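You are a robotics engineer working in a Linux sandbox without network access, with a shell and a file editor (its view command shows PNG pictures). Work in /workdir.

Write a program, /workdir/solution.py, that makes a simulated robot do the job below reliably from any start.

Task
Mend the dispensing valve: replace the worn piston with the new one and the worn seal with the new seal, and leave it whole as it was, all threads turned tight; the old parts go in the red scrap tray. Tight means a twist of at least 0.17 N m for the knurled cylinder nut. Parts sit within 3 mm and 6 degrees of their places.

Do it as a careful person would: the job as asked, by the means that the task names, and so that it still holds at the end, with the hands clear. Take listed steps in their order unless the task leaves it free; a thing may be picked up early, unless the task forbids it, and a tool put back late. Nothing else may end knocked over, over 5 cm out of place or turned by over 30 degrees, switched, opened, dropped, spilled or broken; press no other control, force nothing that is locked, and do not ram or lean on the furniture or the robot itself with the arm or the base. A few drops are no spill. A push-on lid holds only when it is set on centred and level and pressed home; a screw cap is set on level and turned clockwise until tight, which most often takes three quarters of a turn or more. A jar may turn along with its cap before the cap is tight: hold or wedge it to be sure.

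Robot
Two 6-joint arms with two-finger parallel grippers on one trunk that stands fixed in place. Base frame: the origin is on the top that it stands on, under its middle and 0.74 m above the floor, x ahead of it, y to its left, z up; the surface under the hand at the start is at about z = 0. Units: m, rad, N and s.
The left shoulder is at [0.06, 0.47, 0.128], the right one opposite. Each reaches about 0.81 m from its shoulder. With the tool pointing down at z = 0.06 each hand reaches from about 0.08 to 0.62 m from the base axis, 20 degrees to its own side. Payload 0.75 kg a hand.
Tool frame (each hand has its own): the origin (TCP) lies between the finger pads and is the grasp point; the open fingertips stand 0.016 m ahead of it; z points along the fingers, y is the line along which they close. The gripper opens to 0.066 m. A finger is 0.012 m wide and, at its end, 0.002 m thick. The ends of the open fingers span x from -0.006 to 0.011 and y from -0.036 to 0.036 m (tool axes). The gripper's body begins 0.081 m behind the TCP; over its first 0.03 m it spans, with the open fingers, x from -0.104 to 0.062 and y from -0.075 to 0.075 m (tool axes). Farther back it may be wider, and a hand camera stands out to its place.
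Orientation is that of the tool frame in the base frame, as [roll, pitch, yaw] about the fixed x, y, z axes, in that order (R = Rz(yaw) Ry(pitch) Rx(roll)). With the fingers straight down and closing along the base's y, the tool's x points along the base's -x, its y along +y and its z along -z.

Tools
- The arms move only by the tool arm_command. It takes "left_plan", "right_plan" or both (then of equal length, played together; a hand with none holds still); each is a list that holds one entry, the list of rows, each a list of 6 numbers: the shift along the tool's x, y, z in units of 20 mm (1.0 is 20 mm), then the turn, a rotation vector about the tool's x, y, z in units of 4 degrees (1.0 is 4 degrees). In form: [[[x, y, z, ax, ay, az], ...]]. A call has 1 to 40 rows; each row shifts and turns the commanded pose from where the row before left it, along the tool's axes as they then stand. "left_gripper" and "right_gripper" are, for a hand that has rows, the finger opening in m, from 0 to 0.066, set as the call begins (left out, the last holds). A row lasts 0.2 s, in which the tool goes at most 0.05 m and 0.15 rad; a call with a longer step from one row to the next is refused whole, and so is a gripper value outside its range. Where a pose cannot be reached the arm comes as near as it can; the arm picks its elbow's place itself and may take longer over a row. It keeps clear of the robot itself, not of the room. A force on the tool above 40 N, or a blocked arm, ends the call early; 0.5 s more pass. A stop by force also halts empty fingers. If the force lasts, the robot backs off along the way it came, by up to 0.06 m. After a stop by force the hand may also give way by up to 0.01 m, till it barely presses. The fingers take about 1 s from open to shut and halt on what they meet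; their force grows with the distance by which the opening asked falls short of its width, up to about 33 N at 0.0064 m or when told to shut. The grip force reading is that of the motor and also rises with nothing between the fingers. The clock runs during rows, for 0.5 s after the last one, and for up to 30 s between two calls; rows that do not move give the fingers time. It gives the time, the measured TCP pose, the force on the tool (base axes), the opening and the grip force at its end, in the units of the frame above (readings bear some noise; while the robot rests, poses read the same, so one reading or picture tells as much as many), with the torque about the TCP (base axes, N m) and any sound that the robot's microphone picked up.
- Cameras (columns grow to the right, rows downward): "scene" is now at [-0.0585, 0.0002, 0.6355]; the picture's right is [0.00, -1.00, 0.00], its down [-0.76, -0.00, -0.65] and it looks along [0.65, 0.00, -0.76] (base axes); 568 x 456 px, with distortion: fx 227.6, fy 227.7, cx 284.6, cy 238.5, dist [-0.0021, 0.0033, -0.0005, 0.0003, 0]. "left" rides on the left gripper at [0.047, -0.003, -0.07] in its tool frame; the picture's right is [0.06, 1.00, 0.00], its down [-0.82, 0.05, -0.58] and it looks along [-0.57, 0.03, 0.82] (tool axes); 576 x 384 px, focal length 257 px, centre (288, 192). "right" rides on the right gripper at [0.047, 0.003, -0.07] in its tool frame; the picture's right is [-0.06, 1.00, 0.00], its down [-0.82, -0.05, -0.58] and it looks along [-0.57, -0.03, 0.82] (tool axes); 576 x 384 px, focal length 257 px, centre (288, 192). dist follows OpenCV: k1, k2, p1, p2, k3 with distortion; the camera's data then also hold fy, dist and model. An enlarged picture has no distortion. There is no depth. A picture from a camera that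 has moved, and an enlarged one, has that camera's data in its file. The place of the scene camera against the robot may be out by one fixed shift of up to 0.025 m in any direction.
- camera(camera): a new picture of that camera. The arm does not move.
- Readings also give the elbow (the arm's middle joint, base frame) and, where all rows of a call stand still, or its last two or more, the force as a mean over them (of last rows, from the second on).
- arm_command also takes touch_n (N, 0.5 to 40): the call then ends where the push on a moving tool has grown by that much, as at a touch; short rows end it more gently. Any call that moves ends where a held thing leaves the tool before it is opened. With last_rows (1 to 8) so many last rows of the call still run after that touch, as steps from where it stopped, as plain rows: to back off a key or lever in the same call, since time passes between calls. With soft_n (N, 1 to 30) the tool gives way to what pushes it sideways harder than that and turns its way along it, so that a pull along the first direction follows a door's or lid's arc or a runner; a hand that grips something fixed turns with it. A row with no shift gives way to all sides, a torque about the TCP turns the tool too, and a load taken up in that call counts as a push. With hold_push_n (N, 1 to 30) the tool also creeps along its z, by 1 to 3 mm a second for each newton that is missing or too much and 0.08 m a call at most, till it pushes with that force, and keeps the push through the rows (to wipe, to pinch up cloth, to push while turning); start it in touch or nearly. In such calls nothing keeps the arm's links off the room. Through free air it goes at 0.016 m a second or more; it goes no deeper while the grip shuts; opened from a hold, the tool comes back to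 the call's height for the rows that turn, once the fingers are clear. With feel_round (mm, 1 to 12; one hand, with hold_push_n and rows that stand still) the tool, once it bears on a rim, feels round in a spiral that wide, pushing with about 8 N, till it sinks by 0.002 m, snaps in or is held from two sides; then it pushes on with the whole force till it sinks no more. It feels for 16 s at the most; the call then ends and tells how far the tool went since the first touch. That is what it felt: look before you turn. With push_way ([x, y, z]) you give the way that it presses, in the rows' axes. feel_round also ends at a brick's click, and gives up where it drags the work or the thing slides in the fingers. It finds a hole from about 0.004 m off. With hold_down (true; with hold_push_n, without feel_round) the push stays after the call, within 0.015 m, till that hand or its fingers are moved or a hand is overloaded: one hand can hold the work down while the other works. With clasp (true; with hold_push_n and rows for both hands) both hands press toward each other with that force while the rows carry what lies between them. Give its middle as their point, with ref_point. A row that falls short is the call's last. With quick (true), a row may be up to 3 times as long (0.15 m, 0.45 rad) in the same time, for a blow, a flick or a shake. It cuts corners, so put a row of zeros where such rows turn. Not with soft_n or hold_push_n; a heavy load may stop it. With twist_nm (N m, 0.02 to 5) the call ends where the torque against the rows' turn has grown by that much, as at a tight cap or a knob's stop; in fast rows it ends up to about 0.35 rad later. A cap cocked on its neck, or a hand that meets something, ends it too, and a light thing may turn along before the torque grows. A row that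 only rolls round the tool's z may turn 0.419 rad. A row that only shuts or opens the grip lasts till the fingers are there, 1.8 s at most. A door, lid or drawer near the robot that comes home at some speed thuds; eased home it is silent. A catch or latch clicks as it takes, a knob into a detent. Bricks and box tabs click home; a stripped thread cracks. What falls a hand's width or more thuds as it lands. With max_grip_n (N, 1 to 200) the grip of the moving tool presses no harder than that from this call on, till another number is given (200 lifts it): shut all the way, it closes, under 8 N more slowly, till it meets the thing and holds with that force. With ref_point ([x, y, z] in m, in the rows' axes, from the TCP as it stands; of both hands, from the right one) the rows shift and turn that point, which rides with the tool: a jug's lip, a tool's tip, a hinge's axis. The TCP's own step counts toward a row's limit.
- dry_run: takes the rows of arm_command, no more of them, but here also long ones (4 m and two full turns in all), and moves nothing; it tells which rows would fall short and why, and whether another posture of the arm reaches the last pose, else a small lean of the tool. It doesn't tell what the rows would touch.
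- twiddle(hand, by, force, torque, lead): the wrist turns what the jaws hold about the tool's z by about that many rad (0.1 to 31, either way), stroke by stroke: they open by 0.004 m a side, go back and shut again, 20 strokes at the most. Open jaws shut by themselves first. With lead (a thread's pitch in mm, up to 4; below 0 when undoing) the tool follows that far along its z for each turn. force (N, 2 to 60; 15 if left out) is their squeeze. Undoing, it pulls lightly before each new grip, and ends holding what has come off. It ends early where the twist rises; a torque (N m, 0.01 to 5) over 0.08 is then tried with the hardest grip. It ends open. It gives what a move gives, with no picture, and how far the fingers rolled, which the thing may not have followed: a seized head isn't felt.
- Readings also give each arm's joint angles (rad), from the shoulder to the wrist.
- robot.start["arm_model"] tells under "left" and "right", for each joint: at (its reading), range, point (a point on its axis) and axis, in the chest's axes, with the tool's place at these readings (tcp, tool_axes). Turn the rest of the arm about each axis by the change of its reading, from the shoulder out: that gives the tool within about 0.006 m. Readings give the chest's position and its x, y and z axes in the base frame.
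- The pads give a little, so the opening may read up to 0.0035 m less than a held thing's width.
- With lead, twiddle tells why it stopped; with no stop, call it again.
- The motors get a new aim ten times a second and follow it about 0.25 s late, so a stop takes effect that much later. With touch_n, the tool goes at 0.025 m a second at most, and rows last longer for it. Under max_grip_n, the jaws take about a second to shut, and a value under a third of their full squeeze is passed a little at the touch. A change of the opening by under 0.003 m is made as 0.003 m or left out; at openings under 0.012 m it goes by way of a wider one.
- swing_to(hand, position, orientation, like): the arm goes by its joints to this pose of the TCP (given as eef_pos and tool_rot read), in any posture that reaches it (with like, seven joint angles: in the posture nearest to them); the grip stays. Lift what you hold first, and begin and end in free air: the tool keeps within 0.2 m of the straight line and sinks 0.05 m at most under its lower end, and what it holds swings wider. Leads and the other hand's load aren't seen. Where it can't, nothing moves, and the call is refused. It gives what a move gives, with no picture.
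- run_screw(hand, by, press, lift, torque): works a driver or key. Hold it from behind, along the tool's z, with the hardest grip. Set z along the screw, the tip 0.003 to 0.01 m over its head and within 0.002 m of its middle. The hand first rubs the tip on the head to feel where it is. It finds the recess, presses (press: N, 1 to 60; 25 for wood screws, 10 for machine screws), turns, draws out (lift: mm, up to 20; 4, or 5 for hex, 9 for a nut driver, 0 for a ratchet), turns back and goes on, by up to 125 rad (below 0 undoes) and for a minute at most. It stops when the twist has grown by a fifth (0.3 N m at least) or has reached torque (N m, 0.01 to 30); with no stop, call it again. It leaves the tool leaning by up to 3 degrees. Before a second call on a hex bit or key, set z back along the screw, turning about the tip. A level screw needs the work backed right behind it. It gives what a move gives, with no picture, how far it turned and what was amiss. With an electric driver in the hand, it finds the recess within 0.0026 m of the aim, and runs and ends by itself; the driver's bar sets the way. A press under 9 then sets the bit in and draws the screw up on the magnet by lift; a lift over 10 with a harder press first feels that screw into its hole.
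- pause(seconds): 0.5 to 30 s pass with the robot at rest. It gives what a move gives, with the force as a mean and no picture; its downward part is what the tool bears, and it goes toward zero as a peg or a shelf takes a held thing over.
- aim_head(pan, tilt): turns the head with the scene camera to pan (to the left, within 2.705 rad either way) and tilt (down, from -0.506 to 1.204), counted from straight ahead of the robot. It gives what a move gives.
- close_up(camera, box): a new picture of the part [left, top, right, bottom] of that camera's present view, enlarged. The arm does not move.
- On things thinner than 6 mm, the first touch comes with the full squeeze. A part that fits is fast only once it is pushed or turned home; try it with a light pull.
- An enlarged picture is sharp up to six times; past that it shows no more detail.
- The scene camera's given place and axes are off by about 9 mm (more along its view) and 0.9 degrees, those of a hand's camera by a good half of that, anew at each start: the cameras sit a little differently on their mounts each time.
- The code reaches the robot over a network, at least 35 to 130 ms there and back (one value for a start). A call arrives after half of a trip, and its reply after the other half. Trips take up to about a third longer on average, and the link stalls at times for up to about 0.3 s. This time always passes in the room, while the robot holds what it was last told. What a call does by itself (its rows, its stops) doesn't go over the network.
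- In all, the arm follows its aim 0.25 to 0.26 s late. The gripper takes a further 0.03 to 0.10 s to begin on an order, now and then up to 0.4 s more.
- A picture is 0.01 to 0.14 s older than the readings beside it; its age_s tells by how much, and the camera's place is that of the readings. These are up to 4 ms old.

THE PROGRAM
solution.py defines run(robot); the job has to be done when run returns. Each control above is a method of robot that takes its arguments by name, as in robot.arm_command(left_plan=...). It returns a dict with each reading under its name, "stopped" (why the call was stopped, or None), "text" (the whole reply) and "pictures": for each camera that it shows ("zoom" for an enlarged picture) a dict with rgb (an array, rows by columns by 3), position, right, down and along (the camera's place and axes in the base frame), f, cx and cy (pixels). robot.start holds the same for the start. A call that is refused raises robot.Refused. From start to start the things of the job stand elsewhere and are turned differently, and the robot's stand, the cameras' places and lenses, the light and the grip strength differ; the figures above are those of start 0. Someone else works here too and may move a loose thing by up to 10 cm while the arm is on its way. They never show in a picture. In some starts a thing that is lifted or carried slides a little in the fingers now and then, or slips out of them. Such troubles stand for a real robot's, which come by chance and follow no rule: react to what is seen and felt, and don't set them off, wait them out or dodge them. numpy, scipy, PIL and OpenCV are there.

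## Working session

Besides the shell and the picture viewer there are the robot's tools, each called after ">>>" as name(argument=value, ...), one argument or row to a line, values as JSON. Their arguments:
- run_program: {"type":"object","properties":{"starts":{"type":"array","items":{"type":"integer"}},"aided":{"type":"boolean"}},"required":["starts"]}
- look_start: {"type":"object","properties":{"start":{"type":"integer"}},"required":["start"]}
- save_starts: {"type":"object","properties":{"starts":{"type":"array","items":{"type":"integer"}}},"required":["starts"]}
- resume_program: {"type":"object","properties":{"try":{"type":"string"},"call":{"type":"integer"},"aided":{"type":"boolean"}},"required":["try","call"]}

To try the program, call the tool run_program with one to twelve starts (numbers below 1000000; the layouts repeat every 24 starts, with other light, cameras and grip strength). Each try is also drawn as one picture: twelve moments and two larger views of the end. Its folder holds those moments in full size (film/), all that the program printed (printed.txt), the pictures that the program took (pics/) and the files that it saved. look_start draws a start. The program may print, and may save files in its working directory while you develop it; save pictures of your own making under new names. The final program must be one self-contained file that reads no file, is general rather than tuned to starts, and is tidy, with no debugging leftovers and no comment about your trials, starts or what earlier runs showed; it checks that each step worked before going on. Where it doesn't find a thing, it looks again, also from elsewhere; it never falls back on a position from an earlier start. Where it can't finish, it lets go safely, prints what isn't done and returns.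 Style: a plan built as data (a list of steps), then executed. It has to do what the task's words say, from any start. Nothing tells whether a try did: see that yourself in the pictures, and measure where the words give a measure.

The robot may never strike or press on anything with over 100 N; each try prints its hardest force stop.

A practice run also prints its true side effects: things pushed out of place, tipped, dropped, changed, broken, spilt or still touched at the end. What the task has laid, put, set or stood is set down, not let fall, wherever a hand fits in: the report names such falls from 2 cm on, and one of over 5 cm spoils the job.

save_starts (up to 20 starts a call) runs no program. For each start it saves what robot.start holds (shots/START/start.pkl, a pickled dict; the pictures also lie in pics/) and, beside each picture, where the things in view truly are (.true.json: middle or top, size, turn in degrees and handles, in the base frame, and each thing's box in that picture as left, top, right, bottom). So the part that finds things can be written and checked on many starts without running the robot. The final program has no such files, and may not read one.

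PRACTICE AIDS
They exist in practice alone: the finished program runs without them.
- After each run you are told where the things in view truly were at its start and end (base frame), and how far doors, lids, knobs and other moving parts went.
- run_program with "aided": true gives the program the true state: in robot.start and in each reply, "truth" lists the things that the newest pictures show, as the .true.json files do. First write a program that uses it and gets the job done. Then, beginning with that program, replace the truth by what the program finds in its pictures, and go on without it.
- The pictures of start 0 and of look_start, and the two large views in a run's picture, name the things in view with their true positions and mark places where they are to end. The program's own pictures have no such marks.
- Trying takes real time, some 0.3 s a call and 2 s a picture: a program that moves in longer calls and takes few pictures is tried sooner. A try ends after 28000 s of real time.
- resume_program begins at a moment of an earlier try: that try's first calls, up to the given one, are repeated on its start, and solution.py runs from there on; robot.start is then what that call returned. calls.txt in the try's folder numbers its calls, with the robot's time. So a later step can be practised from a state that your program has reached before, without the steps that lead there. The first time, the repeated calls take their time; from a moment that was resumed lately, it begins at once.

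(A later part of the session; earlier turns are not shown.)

```bash
cd /workdir/dev; wc -l *.py; cat job.py
```

```text
   266 arm.py
   202 bench.py
    15 build.py
    47 bundle.py
    78 dbg.py
    44 dims.py
    27 e1.py
    43 e2.py
    73 e3.py
    12 e4.py
    63 e5.py
    10 e6.py
   126 find.py
    80 geo.py
   484 job.py
    58 kin.py
   111 model.py
   190 plan.py
    16 plot.py
    15 rec.py
   284 see.py
     1 stop.py
    33 t1.py
    17 t10.py
    19 t11.py
     7 t12.py
    28 t13.py
    11 t14.py
    20 t15.py
    48 t16.py
     4 t17.py
    18 t18.py
    22 t2.py
    10 t3.py
    48 t4.py
     3 t4b.py
    45 t5.py
    26 t6.py
    10 t7.py
    17 t8.py
    23 t9.py
   206 vis.py
  2860 total
from plan import *
# ---------------------------------------------------------------- moving and looking

def go(bench, arm, q):
    """Takes an arm to joint angles by a free way."""
    arm.follow(route(bench, arm, q))
    if not arm.in_step:
        arm.synchronise()
    if np.abs(arm.q - q).max() > 0.06:
        raise Trouble("the %s arm did not get there" % arm.side)


def withdraw(bench, *arms):
    for arm in arms:
        if np.abs(arm.q - HOME).max() > 0.07:
            go(bench, arm, HOME)


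def travel(bench, arm, tool):
    """Takes a hand to a pose, with the other arm out of its way."""
    withdraw(bench, bench.right if arm is bench.left else bench.left)
    q = arm.angles(tool)
    if q is None:
        raise Trouble("the %s arm cannot reach there" % arm.side)
    go(bench, arm, q)
    log("   travel t %.0f miss" % arm.last["clock"], gap(tool, arm.tool) * 1000, "q", q)  #dev


def calibrate(bench, arm):
    """Finds out where the arm's camera and hand truly are, from its fingers and from several views of the valve."""
    side, sights = (1 if arm is bench.left else -1), 0
    mounted = arm.find_mount()
    for yaw, slant in ((-1.0, -0.5), (-0.1, -0.3), (-1.8, -0.3), (-1.2, -0.1), (-0.6, -0.7), (-1.5, -0.7)):
        tool = viewpoint(bench, arm, EZ * 0.07, side * yaw, slant, 0.16 if arm.calibrated else 0.19)
        if tool is not None:
            travel(bench, arm, tool)
            mounted = mounted or arm.find_mount()
            if mounted and bench.look(arm):
                arm.calibrated, sights = True, sights + 1
            if sights == 3:
                return
    if sights < 2:
        raise Trouble("the %s hand's camera does not make out the valve" % arm.side)


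def scout(bench, thing, place):
    """Searches round a place for a loose thing with the camera of a hand."""
    for arm in sorted(bench.arms, key=lambda arm: (arm is bench.right) != (apply(inv(arm.base), place)[1] < -0.12)):
        way = place - apply(arm.base, arm.chain.points[1])
        tool = viewpoint(bench, arm, place, np.arctan2(way[1], way[0]), -0.5, 0.24)
        if tool is not None:
            if not arm.calibrated:
                calibrate(bench, arm)
            arm.grip(0.066)
            travel(bench, arm, tool)
            return bench.seek(arm, arm.picture(), thing, place, 0.25)
    return False


def locate(bench, thing):
    """Makes sure where a thing is: by the head, then with the arms out of its sight, then by the hands' cameras."""
    bench.glance()
    if thing.T is None:
        withdraw(bench, *bench.arms)
        bench.glance()
        bench.chart()
    places = [thing.last_seen, *np.array([[0.1, 0, 0], [0.05, -0.15, 0], [0.05, 0.2, 0], [-0.15, 0.1, 0], [-0.15, -0.15, 0]])]
    if thing.T is None and not any(scout(bench, thing, place) for place in places if place is not None):
        raise Trouble("the %s is nowhere to be seen" % thing.name)


def measure(bench, arm, thing, T, tilt=0.02, rises=(0,)):
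    """Fits a thing, expected at T or some mm higher, in a close picture from a hand's camera; None if it is not there."""
    kind, best = thing.kind, (0.45, None)
    view, screens = arm.picture(apply(T, kind.anchor), 1.4 * kind.radius + 0.012), bench.screens(arm, thing)
    shifts = [EZ * rise * MM for rise in rises] + [view.T[:3, k] * way * MM for way in (2, -2, 4.5, -4.5) for k in (1, 0)]
    for shift in shifts:
        found, match = refine(view, kind, moved(T, shift), screens, [0.003] * 3 + [tilt] * 3)
        if match.count > 12:
            best = max(best, (match.share, found), key=first)
        if best[0] > 0.8:
            break
    log("   measure", thing.name, "share %.2f n %d" % (best[0], match.count), gap(T @ pose(kind.anchor), best[1] @ pose(kind.anchor)) * 1000 if best[1] is not None else "NONE %.2f" % match.share); keep("measure", view, [(kind.shape, found if best[1] is None else best[1])], screens)  #dev
    return best[1]


def sight(bench, arm, thing):
    """Takes a close look at a thing near the hand, and tells whether it is about where it was expected."""
    kind, before = thing.kind, thing.T
    if thing.seated:
        bench.look(arm)
        T = measure(bench, arm, thing, thing.T, rises=(0, 3, 6, 9))
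        thing.seated = T is not None and np.linalg.norm((T - thing.seat)[:2, 3]) < 0.004
        if thing.seated:
            thing.T = moved(before, (T - before)[:3, 3] * [0, 0, 1])
            return True
    else:
        view, known = arm.picture(thing.middle, 2 * kind.radius + 0.02), bench.screens(arm, thing)
        sure, T = identify(view, kind, known, thing.middle, 0.003, before)
        log("   sight", thing.name, "sure %.2f" % sure, gap(thing.T, T)[:3] * 1000 if sure else ""); keep("sight", view, [(thing.kind.shape, T)] if sure else [], known)  #dev
        if sure > 0.3:
            bench.note(thing, T)
            change = gap(before @ pose(kind.anchor), thing.T @ pose(kind.anchor))
            return np.linalg.norm(change[:3]) < 0.015 and np.linalg.norm(change[3:]) < 0.3
    if not bench.seek(arm, arm.picture(), thing, thing.middle * [1, 1, 0], 0.2):
        thing.lost()
    return False


# ---------------------------------------------------------------- taking and putting

def gripped(arm, thing):
    return -0.004 < arm.width - thing.kind.width < 0.003


def close_on(arm, thing, force=200):
    arm.grip(0, force)
    if not gripped(arm, thing):
        raise Trouble("the fingers have missed the %s" % thing.name)


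def check_hold(bench, arm, thing):
    """Makes sure that the thing is in the fingers, and measures how it sits there."""
    T = measure(bench, arm, thing, thing.pose, 0.08) if gripped(arm, thing) else None
    if T is None:
        raise Trouble("the %s is not held as it should be" % thing.name)
    thing.grasp = inv(T) @ arm.tool


def reach_for(bench, arm, thing, grasp):
    """Brings the open fingers round a thing."""
    if not arm.calibrated:
        calibrate(bench, arm)
    arm.grip(thing.kind.opening)
    travel(bench, arm, backed(thing.T @ grasp))
    if not sight(bench, arm, thing):
        raise Trouble("the %s is not where it was" % thing.name)
    arm.move(thing.T @ grasp)
    if thing.seated:
        bench.look(arm)
    else:
        T = measure(bench, arm, thing, thing.T)
        if T is None:
            raise Trouble("the %s is not between the fingers" % thing.name)
        thing.T = T
    arm.settle(thing.T @ grasp, 0.0012)


def take(bench, arm, thing, grasp):
    """Grips a thing and lifts it clear."""
    reach_for(bench, arm, thing, grasp)
    close_on(arm, thing)
    if thing.seated and thing.kind is NUT:
        unscrew(bench, arm, thing)
    thing.arm, thing.grasp, thing.seated = arm, grasp, False
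    lift(arm, thing)
    check_hold(bench, arm, thing)


def lift(arm, thing):
    start, by = arm.tool, rise(thing.pose)
    arm.move(moved(start, EZ * by), pace=0.006, free=False)
    if arm.tool[2, 3] - start[2, 3] < by / 3:
        raise Trouble("the %s does not come away" % thing.name)


def release(arm, thing, T):
    """Opens the fingers and draws them off a thing that is then at T."""
    arm.grip(thing.kind.opening)
    thing.arm, thing.T = None, T
    arm.move(backed(arm.tool), pace=0.008)


def hover(bench, arm, thing, places):
    """Carries the held thing to over the handiest of some places, and gives that place."""
    _, place = stance(arm, thing, places, thing.grasp, bench.cloud(thing))
    if place is None:
        raise Trouble("there is no room to put the %s" % thing.name)
    travel(bench, arm, moved(place @ thing.grasp, EZ * rise(place)))
    return place


def set_down(bench, arm, thing, places, tray=None):
    """Sets the held thing down on the mat, or in the tray."""
    place = hover(bench, arm, thing, places)
    if tray:
        before = tray.T
        if not sight(bench, arm, tray):
            raise Trouble("the tray is not where it was")
        place = moved(place, (tray.T - before)[:3, 3] * [1, 1, 0])
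    check_hold(bench, arm, thing)
    arm.move(moved(place @ thing.grasp, -0.002 * EZ), pace=0.005, free=False)
    release(arm, thing, moved(place, (thing.middle - apply(place, thing.kind.anchor)) * [1, 1, 0]))
    sight(bench, arm, thing)


def fetch(bench, thing, places):
    """Takes a thing into the left hand, held so that it can be put at one of its places; by way of the mat if need be."""
    for _ in range(5):
        locate(bench, thing)
        way = direct(bench, thing, places(bench, thing), thing.seated or places is seat_places)
        if way is not None:
            return take(bench, bench.left, thing, way)
        way = None if thing.seated else relay(bench, thing)
        if way is None:
            break
        arm, grasp, rest = way
        take(bench, arm, thing, grasp)
        set_down(bench, arm, thing, rest)
    raise Trouble("the %s cannot be got at" % thing.name)


def empty_hands(bench):
    """After a mishap, leaves what is still held at a safe place and draws the hands back."""
    for arm in bench.arms:
        thing = bench.held_by(arm)
        if thing and not gripped(arm, thing):
            if thing.over_seat(0.008):
                thing.arm, thing.T, thing.seated = None, thing.seat, True
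            else:
                thing.lost()
        elif thing and thing.over_seat(0.004) and thing.height < 0.012:
            thing.seated = True
            return release(arm, thing, moved(thing.seat, EZ * thing.height))
        elif thing:
            if thing.over_seat(0.02):
                arm.move(moved(arm.tool, EZ * rise(thing.pose)), pace=0.006, free=False)
            T = measure(bench, arm, thing, thing.pose, 0.3, (0, -6, -12))
            thing.grasp = thing.grasp if T is None else inv(T) @ arm.tool
            return set_down(bench, arm, thing, parking_places(bench, thing, any_way=True))
        if room(arm.tool, arm.width, bench.cloud()) < 0.015:
            arm.grip(np.clip(arm.width + 0.01, 0.034, 0.066))
            arm.move(backed(arm.tool))


# ---------------------------------------------------------------- fitting

def insert(bench, arm, thing):
    """Lowers the held thing into the mouth of its seat, feeling round if it is caught there; gives the seat as found."""
    seat = hover(bench, arm, thing, seat_places(bench, thing))
    for offset in np.array([[0, 0, 0], [0, 0, 0], [1.5, 0, 0], [-1.5, 0, 0], [0, 1.5, 0], [0, -1.5, 0]]) * MM:
        mouth = moved(seat, offset + EZ * thing.entry)
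        arm.move(moved(mouth @ thing.grasp, EZ * 0.005))
        bench.look(arm)
        check_hold(bench, arm, thing)
        arm.settle(moved(mouth @ thing.grasp, EZ * 0.004), 0.002)
        foot = inv(thing.grasp)[:3, 3]
        arm.trim(foot, mouth[:3, 3])
        arm.sink(foot, thing.height - thing.entry + 0.005)
        log("   sunk to", (thing.pose[:3, 3] - seat[:3, 3]) * 1000, "entry", thing.entry * 1000, "tilt", thing.pose[:2, 2] * 1000)  #dev
        if thing.height < thing.entry - 0.0015:
            return moved(seat, (thing.pose - seat)[:3, 3] * [0.5, 0.5, 0])
    raise Trouble("the %s does not go in" % thing.name)


def push_home(arm, thing, seat):
    arm.move(moved(seat @ thing.grasp, -0.001 * EZ), pace=0.005, free=False)
    log("   lowered to", (thing.pose[:3, 3] - thing.seat[:3, 3]) * 1000)  #dev
    for force in (6, 14):
        if thing.height > 0.001:
            arm.move(moved(arm.tool, -0.001 * EZ), force=-force * EZ)
            log("   pushed with", force, (thing.pose[:3, 3] - thing.seat[:3, 3]) * 1000, arm.last)  #dev
    if thing.height > 0.012:
        raise Trouble("the %s is stuck above its seat" % thing.name)


def press(bench, arm, thing):
    """Presses on top of a seated thing with the fingertips."""
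    tips = pose(EZ * thing.kind.height, down(-np.pi / 2)) @ pose(-np.array([3.4, 0, 16]) * MM)
    _, T = stance(arm, thing, thing.kind.alike(thing.T), tips, bench.cloud(thing))
    if T is None:
        raise Trouble("there is no room to press the %s home" % thing.name)
    arm.grip(0.012 if thing.kind is SEAL else 0.004)
    arm.move(moved(T @ tips, EZ * 0.006))
    bench.look(arm)
    arm.settle(moved(T @ tips, EZ * 0.004), 0.0015)
    arm.move(moved(T @ tips, -EZ * thing.height), pace=0.003, force=-24 * EZ)
    log("   pressed to", (apply(arm.tool, inv(tips)[:3, 3]) - thing.seat[:3, 3]) * 1000, arm.last)  #dev
    arm.move(backed(T @ tips), pace=0.008, free=False)
    arm.grip(thing.kind.opening)


def sits(bench, arm, thing):
    """Whether a look shows the thing down in its seat."""
    return sight(bench, arm, thing) and abs(thing.height) < 0.002


# ---------------------------------------------------------------- the nuts

PITCH = 0.001
STROKE = 2.85


def regrip(bench, arm, nut, to):
    """Lets go of a nut on its stud, turns the wrist back and centres the open fingers on the nut again."""
    arm.grip(nut.kind.opening - 0.004)
    arm.roll(to)
    T = measure(bench, arm, nut, nut.T, 0.01)
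    if T is None or np.linalg.norm((T - nut.seat)[:2, 3]) > 0.004:
        raise Trouble("the %s is not on its stud" % nut.name)
    nut.T = moved(nut.T, (T - nut.T)[:3, 3] * [0, 0, 0.5])
    level = pose(apply(nut.T, nut.kind.grasp(0)[:3, 3]), swing(arm.tool[:3, 2], -EZ) @ arm.tool[:3, :3])
    arm.settle(level, 0.0012)


def turn(arm, nut, to, sink=0.0):
    start = arm.q[5]
    arm.roll(to, sink=sink)
    nut.T = moved(nut.T, EZ * max(PITCH * (arm.q[5] - start) / (2 * np.pi), -nut.height))


def unscrew(bench, arm, nut):
    """Undoes the gripped nut stroke by stroke, until a light pull lifts it."""
    for _ in range(16):
        turn(arm, nut, STROKE)
        if nut.height > 0.0045:
            before = arm.tool
            arm.move(moved(before, EZ * 0.005), pace=0.003, free=False)
            log("   stroke: height %.1f pulled %.1f" % (nut.height * 1000, (arm.tool - before)[2, 3] * 1000))  #dev
            if arm.tool[2, 3] - before[2, 3] > 0.0027:
                return
        regrip(bench, arm, nut, -STROKE)
        close_on(arm, nut)
    raise Trouble("the %s does not come off" % nut.name)


def twist(arm):
    """The clockwise torque on what the fingers hold, from how far the wrist lags."""
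    return STIFFNESS[5] * (arm.q[5] + arm.band[5, 0] - arm.aim[5] - arm.band[5, 1])


def screw_on(bench, arm, nut):
    """Runs the nut, which rests on its stud, down with a grip so light that it slips there, and then tightens it."""
    for _ in range(14):
        close_on(arm, nut, 8)
        turn(arm, nut, -STROKE, 0.003)
        log("   run down: height %.1f" % (nut.height * 1000), arm.tool[:3, 3] * 1000, "twist %.3f" % twist(arm), arm.last)  #dev
        if twist(arm) > 0.07:
            break
        regrip(bench, arm, nut, STROKE)
    else:
        raise Trouble("the %s does not run down" % nut.name)
    regrip(bench, arm, nut, 1.5)
    close_on(arm, nut)
    for _ in range(40):
        arm.roll(arm.aim[5] - 0.012)
        log("   tighten q6 %.4f twist %.3f" % (arm.q[5], twist(arm)), arm.last)  #dev
        if twist(arm) > 0.27:
            return
    raise Trouble("the %s does not get tight" % nut.name)


# ---------------------------------------------------------------- the steps; each tells whether its aim is reached

def survey(bench, _):
    for arm in bench.arms:
        arm.synchronise()
        withdraw(bench, arm)
    for pan, tilt in ((0.15, 1.05), (-0.1, 0.95), (0.4, 0.95)):
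        bench.head.turn(pan, tilt)
        valve = bench.find_valve(bench.head, bench.head.picture(), np.array([0.3, 0.05, 0]), 0.3)
        if valve is not None:
            bench.head.fix = inv(valve)
            for arm in bench.arms:
                arm.valve = pose(valve[:3, 3] * [1, 1, 0], rot(EZ * rotvec(valve)[2]))
            bench.glance()
            bench.chart()
            return True
    raise Trouble("the valve is nowhere to be seen")


def get_ready(bench, _):
    calibrate(bench, bench.left)
    return True


def find(bench, thing):
    locate(bench, thing)
    return True


def take_off(bench, thing):
    if thing.seated:
        fetch(bench, thing, parking_places)
        set_down(bench, bench.left, thing, parking_places(bench, thing))
    locate(bench, thing)
    return True


def scrap(bench, thing):
    locate(bench, bench.things["tray"])
    locate(bench, thing)
    if not bench.scrapped(thing):
        fetch(bench, thing, tray_places)
        set_down(bench, bench.left, thing, tray_places(bench, thing), bench.things["tray"])
    return bench.scrapped(thing)


def fit_on(bench, thing):
    arm = bench.left
    if thing.seated:
        travel(bench, arm, backed(thing.T @ direct(bench, thing, [thing.seat], True)))
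    else:
        fetch(bench, thing, seat_places)
        seat = insert(bench, arm, thing)
        push_home(arm, thing, seat)
        thing.seated = True
        release(arm, thing, moved(thing.seat, EZ * max(thing.height, 0)))
    if not sight(bench, arm, thing):
        return False
    if thing.kind is SEAL or (thing.height > 0.002 and thing.kind is not SPRING):
        press(bench, arm, thing)
        sight(bench, arm, thing)
    if thing.seated and thing.kind is CYLINDER:
        withdraw(bench, arm)
        if not bench.port_shows():
            thing.T = spun(thing.seat, np.pi)
    if thing.seated and np.all(np.abs(gap(thing.T, thing.seat)) < [0.002] * 3 + [0.1] * 3):
        return True
    take_off(bench, thing)
    return False


def fasten(bench, nut):
    arm = bench.left
    if nut.seated:
        reach_for(bench, arm, nut, direct(bench, nut, [nut.seat], True))
    else:
        fetch(bench, nut, seat_places)
        insert(bench, arm, nut)
        nut.T, nut.arm, nut.seated = moved(nut.seat, EZ * nut.height), None, True
    screw_on(bench, arm, nut)
    release(arm, nut, nut.seat)
    return sight(bench, arm, nut) and abs(nut.height) < 0.002


def stand_back(bench, _):
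    withdraw(bench, *bench.arms)
    return True


PLAN = [
    ("look over the bench", survey, None),
    ("find out where the left hand truly is", get_ready, None),
    ("find the new seal", find, "new seal"),
    ("find the new piston", find, "new piston"),
    ("take off the left nut", take_off, "left nut"),
    ("take off the right nut", take_off, "right nut"),
    ("take off the cylinder", take_off, "cylinder"),
    ("take off the spring", take_off, "spring"),
    ("put the worn piston in the tray", scrap, "worn piston"),
    ("put the worn seal in the tray", scrap, "worn seal"),
    ("fit the new seal", fit_on, "new seal"),
    ("fit the new piston", fit_on, "new piston"),
    ("fit the spring", fit_on, "spring"),
    ("fit the cylinder", fit_on, "cylinder"),
    ("screw the right nut tight", fasten, "right nut"),
    ("screw the left nut tight", fasten, "left nut"),
    ("take the hands clear", stand_back, None),
]


def carry_out(bench, step, name):
    """Tries a step until its aim is reached, emptying the hands after each mishap; tells whether it was."""
    for attempt in range(6):
        try:
            if attempt:
                empty_hands(bench)
            if step(bench, bench.things.get(name)):
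                return True
        except (Trouble, bench.robot.Refused) as trouble:
            print("Trouble: %s." % trouble)
            log("  TROUBLE", trouble, "| call", bench.robot.number()); bench.robot.troubled()  #dev
    return False


def run(robot):
    bench = Bench(robot)
    for number, (words, step, name) in enumerate(PLAN):
        if not carry_out(bench, step, name):
            carry_out(bench, stand_back, None)
            print("Not done: %s." % "; ".join(words for words, _, _ in PLAN[number:-1]))
            return
    print("The valve is mended.")
```

```bash
cd /workdir/dev; cat arm.py; cat build.py; cat dbg.py; cat stop.py; cat lg.sh
```

```text
from kin import *
from find import *
class Trouble(Exception):
    """Something did not go as it should."""


MOUNTS = {side: pose([0.0472, -0.0029 * s, -0.07], Rotation.from_matrix(np.c_[
    [0.0594 * s, 0.9982, 0], [-0.8167, 0.0486 * s, -0.5749], [-0.5739, 0.0348 * s, 0.8182]]).as_matrix())
    for side, s in (("left", 1), ("right", -1))}
STIFFNESS = np.array([45, 265, 230, 78, 37, 10.4])
SAG = np.array([0, -11, -4, 0, 0, 0]) * 0.001
FRICTION = np.array([3, 17, 10, 2, 5, 3]) * 0.001
HOME = np.array([0, -0.35, 1.6, 0, 1.89, 0])


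class Arm:
    """One arm: where its tool truly is in the valve's frame, and moves that allow for its soft, sticky joints.

    Errors holds the offsets of the six joints, three sags, the valve's shift and turn, and what is left over near the
    present posture. Band holds, for each joint, the middle and the half width of the lag at which it stays put.
    """

    def __init__(self, robot, side):
        self.robot, self.side, self.chain = robot, side, Chain(robot.start, side)
        self.mount, self.mat = MOUNTS[side], mat_tint(robot.start["pictures"][side])
        self.valve, self.errors, self.calibrated = np.eye(4), np.zeros(18), False
        self.doubt = np.diag(np.r_[[0.025] * 6, [0.012] * 3, 0.02, 0.02, 0.03, [0.0007] * 3, [0.003] * 3] ** 2)
        self.band = np.c_[SAG, FRICTION]
        self.band_doubt = np.array([np.diag([0.005, 0.3 * half]) ** 2 for half in FRICTION])
        self.read(robot.start)
        self.seen_at, self.command, self.in_step = self.q, None, False

    def read(self, reply):
        self.width = reply[self.side + "_width"]
        self.q = self.blend(np.array(reply[self.side + "_joint angles"])[JOINTS], read_pose(reply, self.side))
        self.last = {k: reply.get(k) for k in ("clock", self.side + "_ft_force", self.side + "_ft_torque", self.side + "_gripper_force", "sound", "stopped")}  #dev
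        if reply.get("sound") or reply.get("stopped"): log("   !!", reply["text"][:300].replace("\n", " | "))  #dev

    def blend(self, q, T):
        """The joint angles that agree best with a reading of the joints and a reading of the pose."""
        here, J = self.chain.forward(q)
        weight = 1 / np.repeat([0.0001, 0.001], 3) ** 2
        return q + np.linalg.solve(J.T @ (weight[:, None] * J) + np.eye(6) / 0.001 ** 2, J.T @ (weight * gap(here, T)))

    def bent(self, q, errors):
        """The true joint angles: the read ones with their offsets and their sag under the arm's weight."""
        T, J = self.chain.forward(q)
        lever = (J[2] + 0.1 * np.cross(J[3:].T, -T[:3, 2])[:, 2]) / 0.3
        return q + errors[:6] + np.r_[0, errors[6], errors[7], errors[8], errors[8], 0] * lever

    def frame(self, errors):
        """The robot's base in the valve's frame."""
        return inv(nudged(self.valve, np.r_[errors[9:11], 0, 0, 0, errors[11]]))

    def tool_at(self, q, errors):
        return nudged(self.frame(errors) @ self.chain.forward(self.bent(q, errors))[0], errors[12:])

    @property
    def tool(self):
        return self.tool_at(self.q, self.errors)

    @property
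    def base(self):
        return self.frame(self.errors)

    @property
    def fingers(self):
        return fingers_shape(round(self.width, 4)), self.tool

    def body(self):
        """The solids of the whole arm with their poses."""
        bones = apply(self.base, self.chain.bones(self.q))
        links = [(LINK, pose(a, swing(EZ, b - a))) for a, b in zip(bones, bones[1:])]
        return [self.fingers, (HAND, self.tool), *links]

    def angles(self, goal, q=None):
        """The joint readings, next to q or in the usual posture, at which the tool truly has this pose; or None."""
        goal = inv(self.base) @ nudged(goal, -self.errors[12:])
        true = self.chain.solve(goal, self.chain.guess(goal) if q is None else self.bent(q, self.errors))
        if true is None:
            return None
        q = true - self.errors[:6]
        return q + true - self.bent(q, self.errors)

    def picture(self, at=None, radius=0.0):
        """A view from the hand camera, enlarged round a point if one is given."""
        if at is None:
            picture = self.robot.camera(camera=self.side)["pictures"][self.side]
        else:
            whole = View(self.robot.start["pictures"][self.side], self.tool @ self.mount)
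            picture = self.robot.close_up(camera=self.side, box=whole.box(at, radius))["pictures"]["zoom"]
        view = View(picture, mat=self.mat)
        self.q = self.blend(self.q, view.T @ inv(MOUNTS[self.side]))
        view.T = self.tool @ self.mount
        return view

    def learn(self, camera, information):
        """Takes in a measurement of where the hand camera is."""
        travel = np.abs(self.q - self.seen_at).max()
        kept = np.r_[np.ones(12), np.full(6, np.exp(-travel / 0.25) * 0.95)]
        fresh = np.r_[np.zeros(12), [0.0007] * 3, [0.003] * 3] ** 2 * (1 - kept ** 2)
        before, doubt = self.errors * kept, self.doubt * np.outer(kept, kept) + np.diag(fresh)
        noise = np.linalg.inv(information + np.eye(6)) * 0.7 ** 2 + np.diag(np.repeat([0.0001, 0.001], 3) ** 2)
        errors = before
        for _ in range(3):
            here = self.tool_at(self.q, errors) @ self.mount
            H = np.stack([gap(here, self.tool_at(self.q, errors + step) @ self.mount) for step in np.eye(18) * 1e-6], 1) / 1e-6
            gain = doubt @ H.T @ np.linalg.inv(H @ doubt @ H.T + noise)
            errors = before + gain @ (gap(here, camera) + H @ (errors - before))
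        self.errors, self.doubt, self.seen_at = errors, (np.eye(18) - gain @ H) @ doubt, self.q

    def find_mount(self):
        """Measures how the camera sits on the hand, from the fingers' edges at two openings."""
        sights, start = [], self.mount
        for width, radius in ((0.018, 0.024), (0.044, 0.036)):
            self.grip(width)
            view = self.picture(apply(self.tool, [0, 0, 0.004]), radius)
            view.T = start
            sights.append((view, finger_edges(self.width), lambda x: start @ inv(nudged(start, x)), ()))
        match = fit(sights, [0.005] * 3 + [0.008] * 3, np.array([3, 2, 1.2, 0.6, 0.3, 0.2]) * MM, search=0.012)
        log("  mount", self.side, "share %.2f" % match.share, match.count, match.numbers * 1000)  #dev
        if match.share > 0.6:
            self.mount = nudged(start, match.numbers)
        return match.share > 0.6

    def send(self, rows, **options):
        """Plays rows; a stop leaves the commanded pose near the tool, but not known exactly."""
        for first in range(0, len(rows), 40):
            reply = self.robot.arm_command(**{self.side + "_plan": [rows[first:first + 40]]}, **options)
            self.read(reply)
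            if reply["stopped"]:
                self.command, self.in_step = self.chain.forward(self.q + self.band[:, 0])[0], False
                self.band_doubt[:, 0, 0] += self.band[:, 1] ** 2
                raise Trouble("the %s arm was stopped: %s" % (self.side, reply["stopped"]))

    def synchronise(self):
        """Makes the commanded pose known exactly, by a swing to where the tool is; for free air only."""
        q = self.q + SAG
        self.command = self.chain.forward(q)[0]
        self.read(self.robot.swing_to(hand=self.side, position=self.command[:3, 3].tolist(), like=np.insert(q, 2, 0).tolist(),
                                      orientation=Rotation.from_matrix(self.command[:3, :3]).as_euler("xyz").tolist()))
        self.band[:, 0], self.in_step = SAG, True
        self.band_doubt[:, 0, 0] += 0.003 ** 2

    def play(self, commands, **options):
        """Takes the commanded pose through those of these joint angles."""
        rows = []
        for q in commands:
            whole = gap(self.command, self.chain.forward(q)[0])
            parts = int(max(np.linalg.norm(whole[:3]) / 0.048, np.linalg.norm(whole[3:]) / 0.145)) + 1
            for _ in range(parts):
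                after = nudged(self.command, whole / parts)
                step = inv(self.command) @ after
                rows.append(np.r_[step[:3, 3] / 0.02, np.degrees(rotvec(step)) / 4].tolist())
                self.command = after
        self.send(rows, **options)

    def between(self, a, b, pace):
        """Joint angles on the straight way from a to b, a row's travel apart."""
        J = self.chain.forward((a + b) / 2)[1]
        parts = int(max(np.linalg.norm(J[:3] @ (b - a)) / pace, np.abs(b - a).max() / 0.13, np.linalg.norm(J[3:] @ (b - a)) / 0.13)) + 1
        return list(a + np.outer(np.arange(1, parts + 1) / parts, b - a))

    def follow(self, path, force=None, free=True):
        """Goes through joint angles, each joint led by as much as its friction takes.

        With force, the tool also presses that hard at the end. Only a free move teaches the joints' dead bands.
        """
        path = np.array([self.q, *path])
        path = np.vstack([path[:-1], path[-2] + np.outer([0.7, 1], path[-1] - path[-2])])
        bias, half = self.band.T
        commands, way, mark = [], np.zeros(6), path[0]
        for before, q in zip(path, path[1:]):
            going = np.abs(q - mark) > 0.0003
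            way, mark = np.where(going, np.sign(q - mark), way), np.where(going, q, mark)
            if not commands:
                commands.append(before + bias + 0.9 * way * half)
            commands.append(q + bias + way * half)
        lead = commands[-1]
        if force is None:
            commands += [lead, lead, path[-1] + bias + 0.3 * way * half]
        else:
            extra = self.levers(np.zeros(3)).T @ force / STIFFNESS
            commands += [lead + extra * share for share in (0, 0, 0.2, 0.4, 0.6, 0.8, 1, 1, 1)]
        self.play(commands)
        if free and force is None:
            self.learn_bands(lead - self.q, way, path)

    def learn_bands(self, lag, way, path):
        self.band_doubt[:, 0, 0] += (0.0005 + 0.01 * min(np.abs(path[-1] - path[0])[:5].max(), 0.5)) ** 2
        self.band_doubt[:, 1, 1] += 0.0002 ** 2
        for j in np.flatnonzero(way):
            H = np.array([1, way[j]])
            turned = (self.q[j] - (path[:, j].min() if way[j] > 0 else path[:, j].max())) * way[j]
            surprise = lag[j] - H @ self.band[j]
            if abs(surprise) < 0.03 and (turned > 0.0015 or surprise * way[j] > 0):
                gain = self.band_doubt[j] @ H / (H @ self.band_doubt[j] @ H + 0.0008 ** 2)
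                self.band[j] += gain * surprise
                self.band_doubt[j] -= np.outer(gain, H @ self.band_doubt[j])

    def move(self, goal, pace=0.01, **options):
        """Goes to a pose along a straight line."""
        T, path = self.tool, [self.q]
        whole = gap(T, goal)
        parts = int(max(np.linalg.norm(whole[:3]) / pace, np.linalg.norm(whole[3:]) / min(0.13, 6 * pace))) + 1
        for k in range(1, parts + 1):
            path.append(self.angles(nudged(T, whole * k / parts), path[-1]))
            if path[-1] is None or np.abs(path[-1] - path[-2]).max() > 0.6:
                raise Trouble("the %s arm cannot reach there" % self.side)
        self.follow(path[1:], **options)
        log("    move t %.0f miss" % self.last["clock"], gap(goal, self.tool) * 1000, "w %.4f" % self.width, "F", self.last[self.side + "_ft_force"])  #dev

    def settle(self, goal, within, tries=2):
        """Moves until the tool is this near to the goal."""
        for _ in range(tries):
            miss = gap(self.tool, goal)
            if np.linalg.norm(miss[:3]) > within or np.linalg.norm(miss[3:]) > 0.012:
                self.move(goal, pace=np.clip(np.linalg.norm(miss[:3]) / 4, 0.003, 0.01))

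    @property
    def aim(self):
        """The joint angles of the commanded pose."""
        return self.chain.solve(self.command, self.q)

    def levers(self, point):
        """How fast each joint moves a point of the tool."""
        T, J = self.chain.forward(self.q)
        return self.base[:3, :3] @ (J[:3] + np.cross(J[3:].T, T[:3, :3] @ point).T)

    def trim(self, point, target, within=0.0004, tries=8):
        """Pulses two joints until the shoulder alone would lower a point of the tool onto the target."""
        boost, last = np.zeros(2), np.zeros(2)
        for attempt in range(tries + 1):
            J, miss = self.levers(point), target - apply(self.tool, point)
            flatten = np.c_[np.eye(2), -J[:2, 1] / J[2, 1]]
            J, miss = flatten @ J, flatten @ miss
            if np.linalg.norm(miss) < within or attempt == tries:
                log("    trimmed in", attempt, miss * 1000)  #dev
                return
            pair = max([[3, 4], [0, 4], [3, 2], [0, 2]], key=lambda pair: min(np.linalg.svd(J[:, pair])[1][-1], 0.1))
            turn = np.linalg.solve(J[:, pair], miss)
            turn *= np.abs(turn) * np.linalg.norm(J[:, pair], axis=0) > 0.45 * within
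            boost = np.where(turn * last > 0.5 * last ** 2, boost + 0.002, 0 * boost)
            rest, pulse, last = self.aim, self.aim, turn
            rest[pair] = np.where(turn != 0, (self.q + self.band[:, 0])[pair] + turn, rest[pair])
            pulse[pair] = rest[pair] + np.sign(turn) * (self.band[pair, 1] + boost) + 0.5 * turn
            self.play([pulse, pulse, rest])

    def sink(self, point, depth):
        """Lowers a point of the tool with the shoulder alone, while friction holds the other joints."""
        start, turn = self.aim, -depth / self.levers(point)[2, 1]
        edge = self.q[1] + self.band[1, 0] + np.sign(turn) * self.band[1, 1]
        shares = np.r_[np.linspace(0, 1, int(abs(depth) / 0.002) + 2), 1]
        self.play([np.r_[start[0], edge + share * turn, start[2:]] for share in shares])

    def grip(self, width, force=200):
        """Sets the fingers while the arm rests."""
        rows = 4 + int(abs(width - self.width) > 0.04) * 2
        self.play([self.q + self.band[:, 0]] * rows, max_grip_n=force, **{self.side + "_gripper": float(width)})

    def roll(self, to, pace=0.4, sink=0.0):
        """Commands the wrist to an angle, which rises anticlockwise as seen from behind, and the tool on along its z."""
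        turn = to - self.aim[5]
        rows = int(abs(turn) / pace) + 1
        self.command = spun(self.command, -turn) @ pose(EZ * sink)
        self.send([[0, 0, sink / 0.02, 0, 0, 0]] * bool(sink) + [[0, 0, 0, 0, 0, -np.degrees(turn / rows) / 4]] * rows + [[0] * 6])
import sys,re,base64,zlib,pickle
args=sys.argv[1:]; state='None'
states={}
while '--state' in args:
    i=args.index('--state'); f=args[i+1]; start,first,blob=pickle.load(open(f,'rb')); del args[i:i+2]
    for p in start['pictures'].values(): p['rgb']=p['rgb']*0
    line=[l for l in open(f.rsplit('/',1)[0]+'/calls.txt') if l.split()[0]==str(first)][0]
    states[float(line.split()[1])]=base64.b64encode(zlib.compress(pickle.dumps((start,first,blob)))).decode()
    state=repr(states); print(f,line.strip())
files='geo.py see.py model.py find.py kin.py arm.py bench.py plan.py job.py'.split()+args
out=[re.sub(r'(?m)^from (geo|vis|kin|rec|arm|model|see|find|job|bench|plan) import \*\n','',open('/workdir/dev/'+f).read()) for f in files]
if 'dbg.py' not in args: out=[re.sub(r'(?m)^.*#dev\n','',t) for t in out]
text='\n\n'.join(out)+('\nSTATE=%s\n'%state if 'dbg.py' in args else '')
compile(text,'solution.py','exec')
open('/workdir/solution.py','w').write(text)
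import pickle, time, io, base64, zlib, traceback
np.set_printoptions(precision=2,suppress=True,linewidth=220)
_log=[]
class Recorder:
    def __init__(self, robot, start=None, first=0):
        self._r=robot; self.Refused=robot.Refused; self.start=start or robot.start; self.calls=[]; self.first=first
        self.calls.append(('start',{},self._plain(self.start),0))
    def _plain(self,r,pics=True):
        d={k:v for k,v in r.items() if k!='pictures'}
        d['pictures']={k:{a:p[a] for a in p.keys()} for k,p in r.get('pictures',{}).items()} if pics else {}
        return d
    def __getattr__(self,name):
        def call(**kw):
            t=time.time(); r=getattr(self._r,name)(**kw)
            self.calls.append((name,kw,self._plain(r,False),time.time()-t)); return r
        return call
    def number(self): return self.first+len(self.calls)-1
    def save(self): pickle.dump(self.calls,open('calls.pkl','wb'))
def log(*a):
    with open('log.txt','a') as f: print(*a,file=f,end='' if False else '\n')
def draw(view, things, others=(), scale=1, spacing=4):
    im=cv2.resize(view.rgb[:,:,::-1],None,fx=scale,fy=scale,interpolation=cv2.INTER_CUBIC)
    for i,(shape,T) in enumerate(things):
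        p,w=view.outline(shape,T,[t for j,t in enumerate(things) if j!=i]+list(others),spacing)
        for u in view.project(apply(T,p)):
            u=(u+0.5)*scale-0.5
            cv2.circle(im,(int(round(u[0]*16)),int(round(u[1]*16))),10,(0,0,255) if i%2==0 else (255,0,255),-1,cv2.LINE_AA,4)
    return im
def keep(tag,view,things=(),others=(),**extra):
    _log.append(dict(tag=tag,rgb=cv2.imencode('.png',view.rgb)[1],mat=view.mat,f=view.f,centre=view.centre,T=view.T,poses=[T for _,T in things],**extra)); log('      [d%03d]'%len(_log))
    cv2.imwrite('d%03d_%s.jpg'%(len(_log),tag),draw(view,things,others),[cv2.IMWRITE_JPEG_QUALITY,92])
def dump(): pickle.dump(_log,open('views.pkl','wb'))
class _P(pickle.Pickler):
    def persistent_id(self,o):
        if isinstance(o,Recorder): return 'robot'
        if isinstance(o,Shape):
            for k,v in globals().items():
                if v is o: return 'g:'+k
        if isinstance(o,(type,Kind)) or callable(o):
            for k,v in globals().items():
                if v is o and (isinstance(o,Kind) or getattr(o,'__module__','').startswith('<run') or getattr(o,'__module__','')=='__main__'): return 'g:'+k
        return None
def checkpoint(robot,name,obj):
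    b=io.BytesIO(); h=obj[1].head; w=h.whole
    if w is not None: h.whole=dict(w,rgb=np.asarray(w['rgb'])*0)
    _P(b).dump(obj); h.whole=w
    pickle.dump((robot.calls[0][2],robot.number(),b.getvalue()),open('ck_%s_%d.pkl'%(name,robot.number()),'wb'))
def restore(robot,text):
    start,first,blob=pickle.loads(zlib.decompress(base64.b64decode(text)))
    robot=Recorder(robot,start,first)
    class U(pickle.Unpickler):
        def persistent_load(self,k): return robot if k=='robot' else globals()[k[2:]]
    return robot,U(io.BytesIO(blob)).load()

STOP=99
TROUBLES=99
class Halt(Exception): pass
def _troubled(self):
    self.troubles=self.__dict__.get('troubles',0)+1
    if self.troubles>=TROUBLES: raise Halt('too many troubles')
Recorder.troubled=_troubled
def run(robot):
    if STATE:
        robot,(k0,bench)=restore(robot,STATE[min(STATE,key=lambda t:abs(t-robot.start.get('clock',0)))])
        k0=k0+2*(k0>2) if isinstance(k0,int) else [w for w,_,_ in PLAN].index(k0)
        for a in bench.arms: a.__dict__.setdefault('in_step',True)
        for t in bench.things.values(): t.__dict__.setdefault('last_seen',None)
    else: robot=Recorder(robot); k0,bench=0,Bench(robot)
    try:
        for k,(words,action,name) in enumerate(PLAN):
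            if k0<=k<STOP:
                log('==',k,words,'call',robot.number(),'t %.0f'%bench.left.last['clock'])
                if not carry_out(bench,action,name):
                    print('NOT DONE',words); log('NOT DONE'); carry_out(bench,stand_back,None); break
                if k+1<len(PLAN): checkpoint(robot,'s%02d'%(k+1),(PLAN[k+1][0],bench))
    except Exception:
        log(traceback.format_exc()); print(traceback.format_exc()[-120:])
    finally: dump(); robot.save()
TROUBLES=2
#!/bin/bash
# lg.sh run [from-step-regex] : condensed log
awk -v s="${2:-^==}" '$0~s{on=1} on' /workdir/runs/$1/log.txt | grep -v "guess tilt" | awk '/^      \[d/{printf " %s",$1;next}{printf "\n%s",$0}END{print ""}' | sed -e 's/  */ /g' -e "s/'left_//g" -e "s/, 'sound': None, 'stopped': None//" | cut -c1-${W:-190}
```

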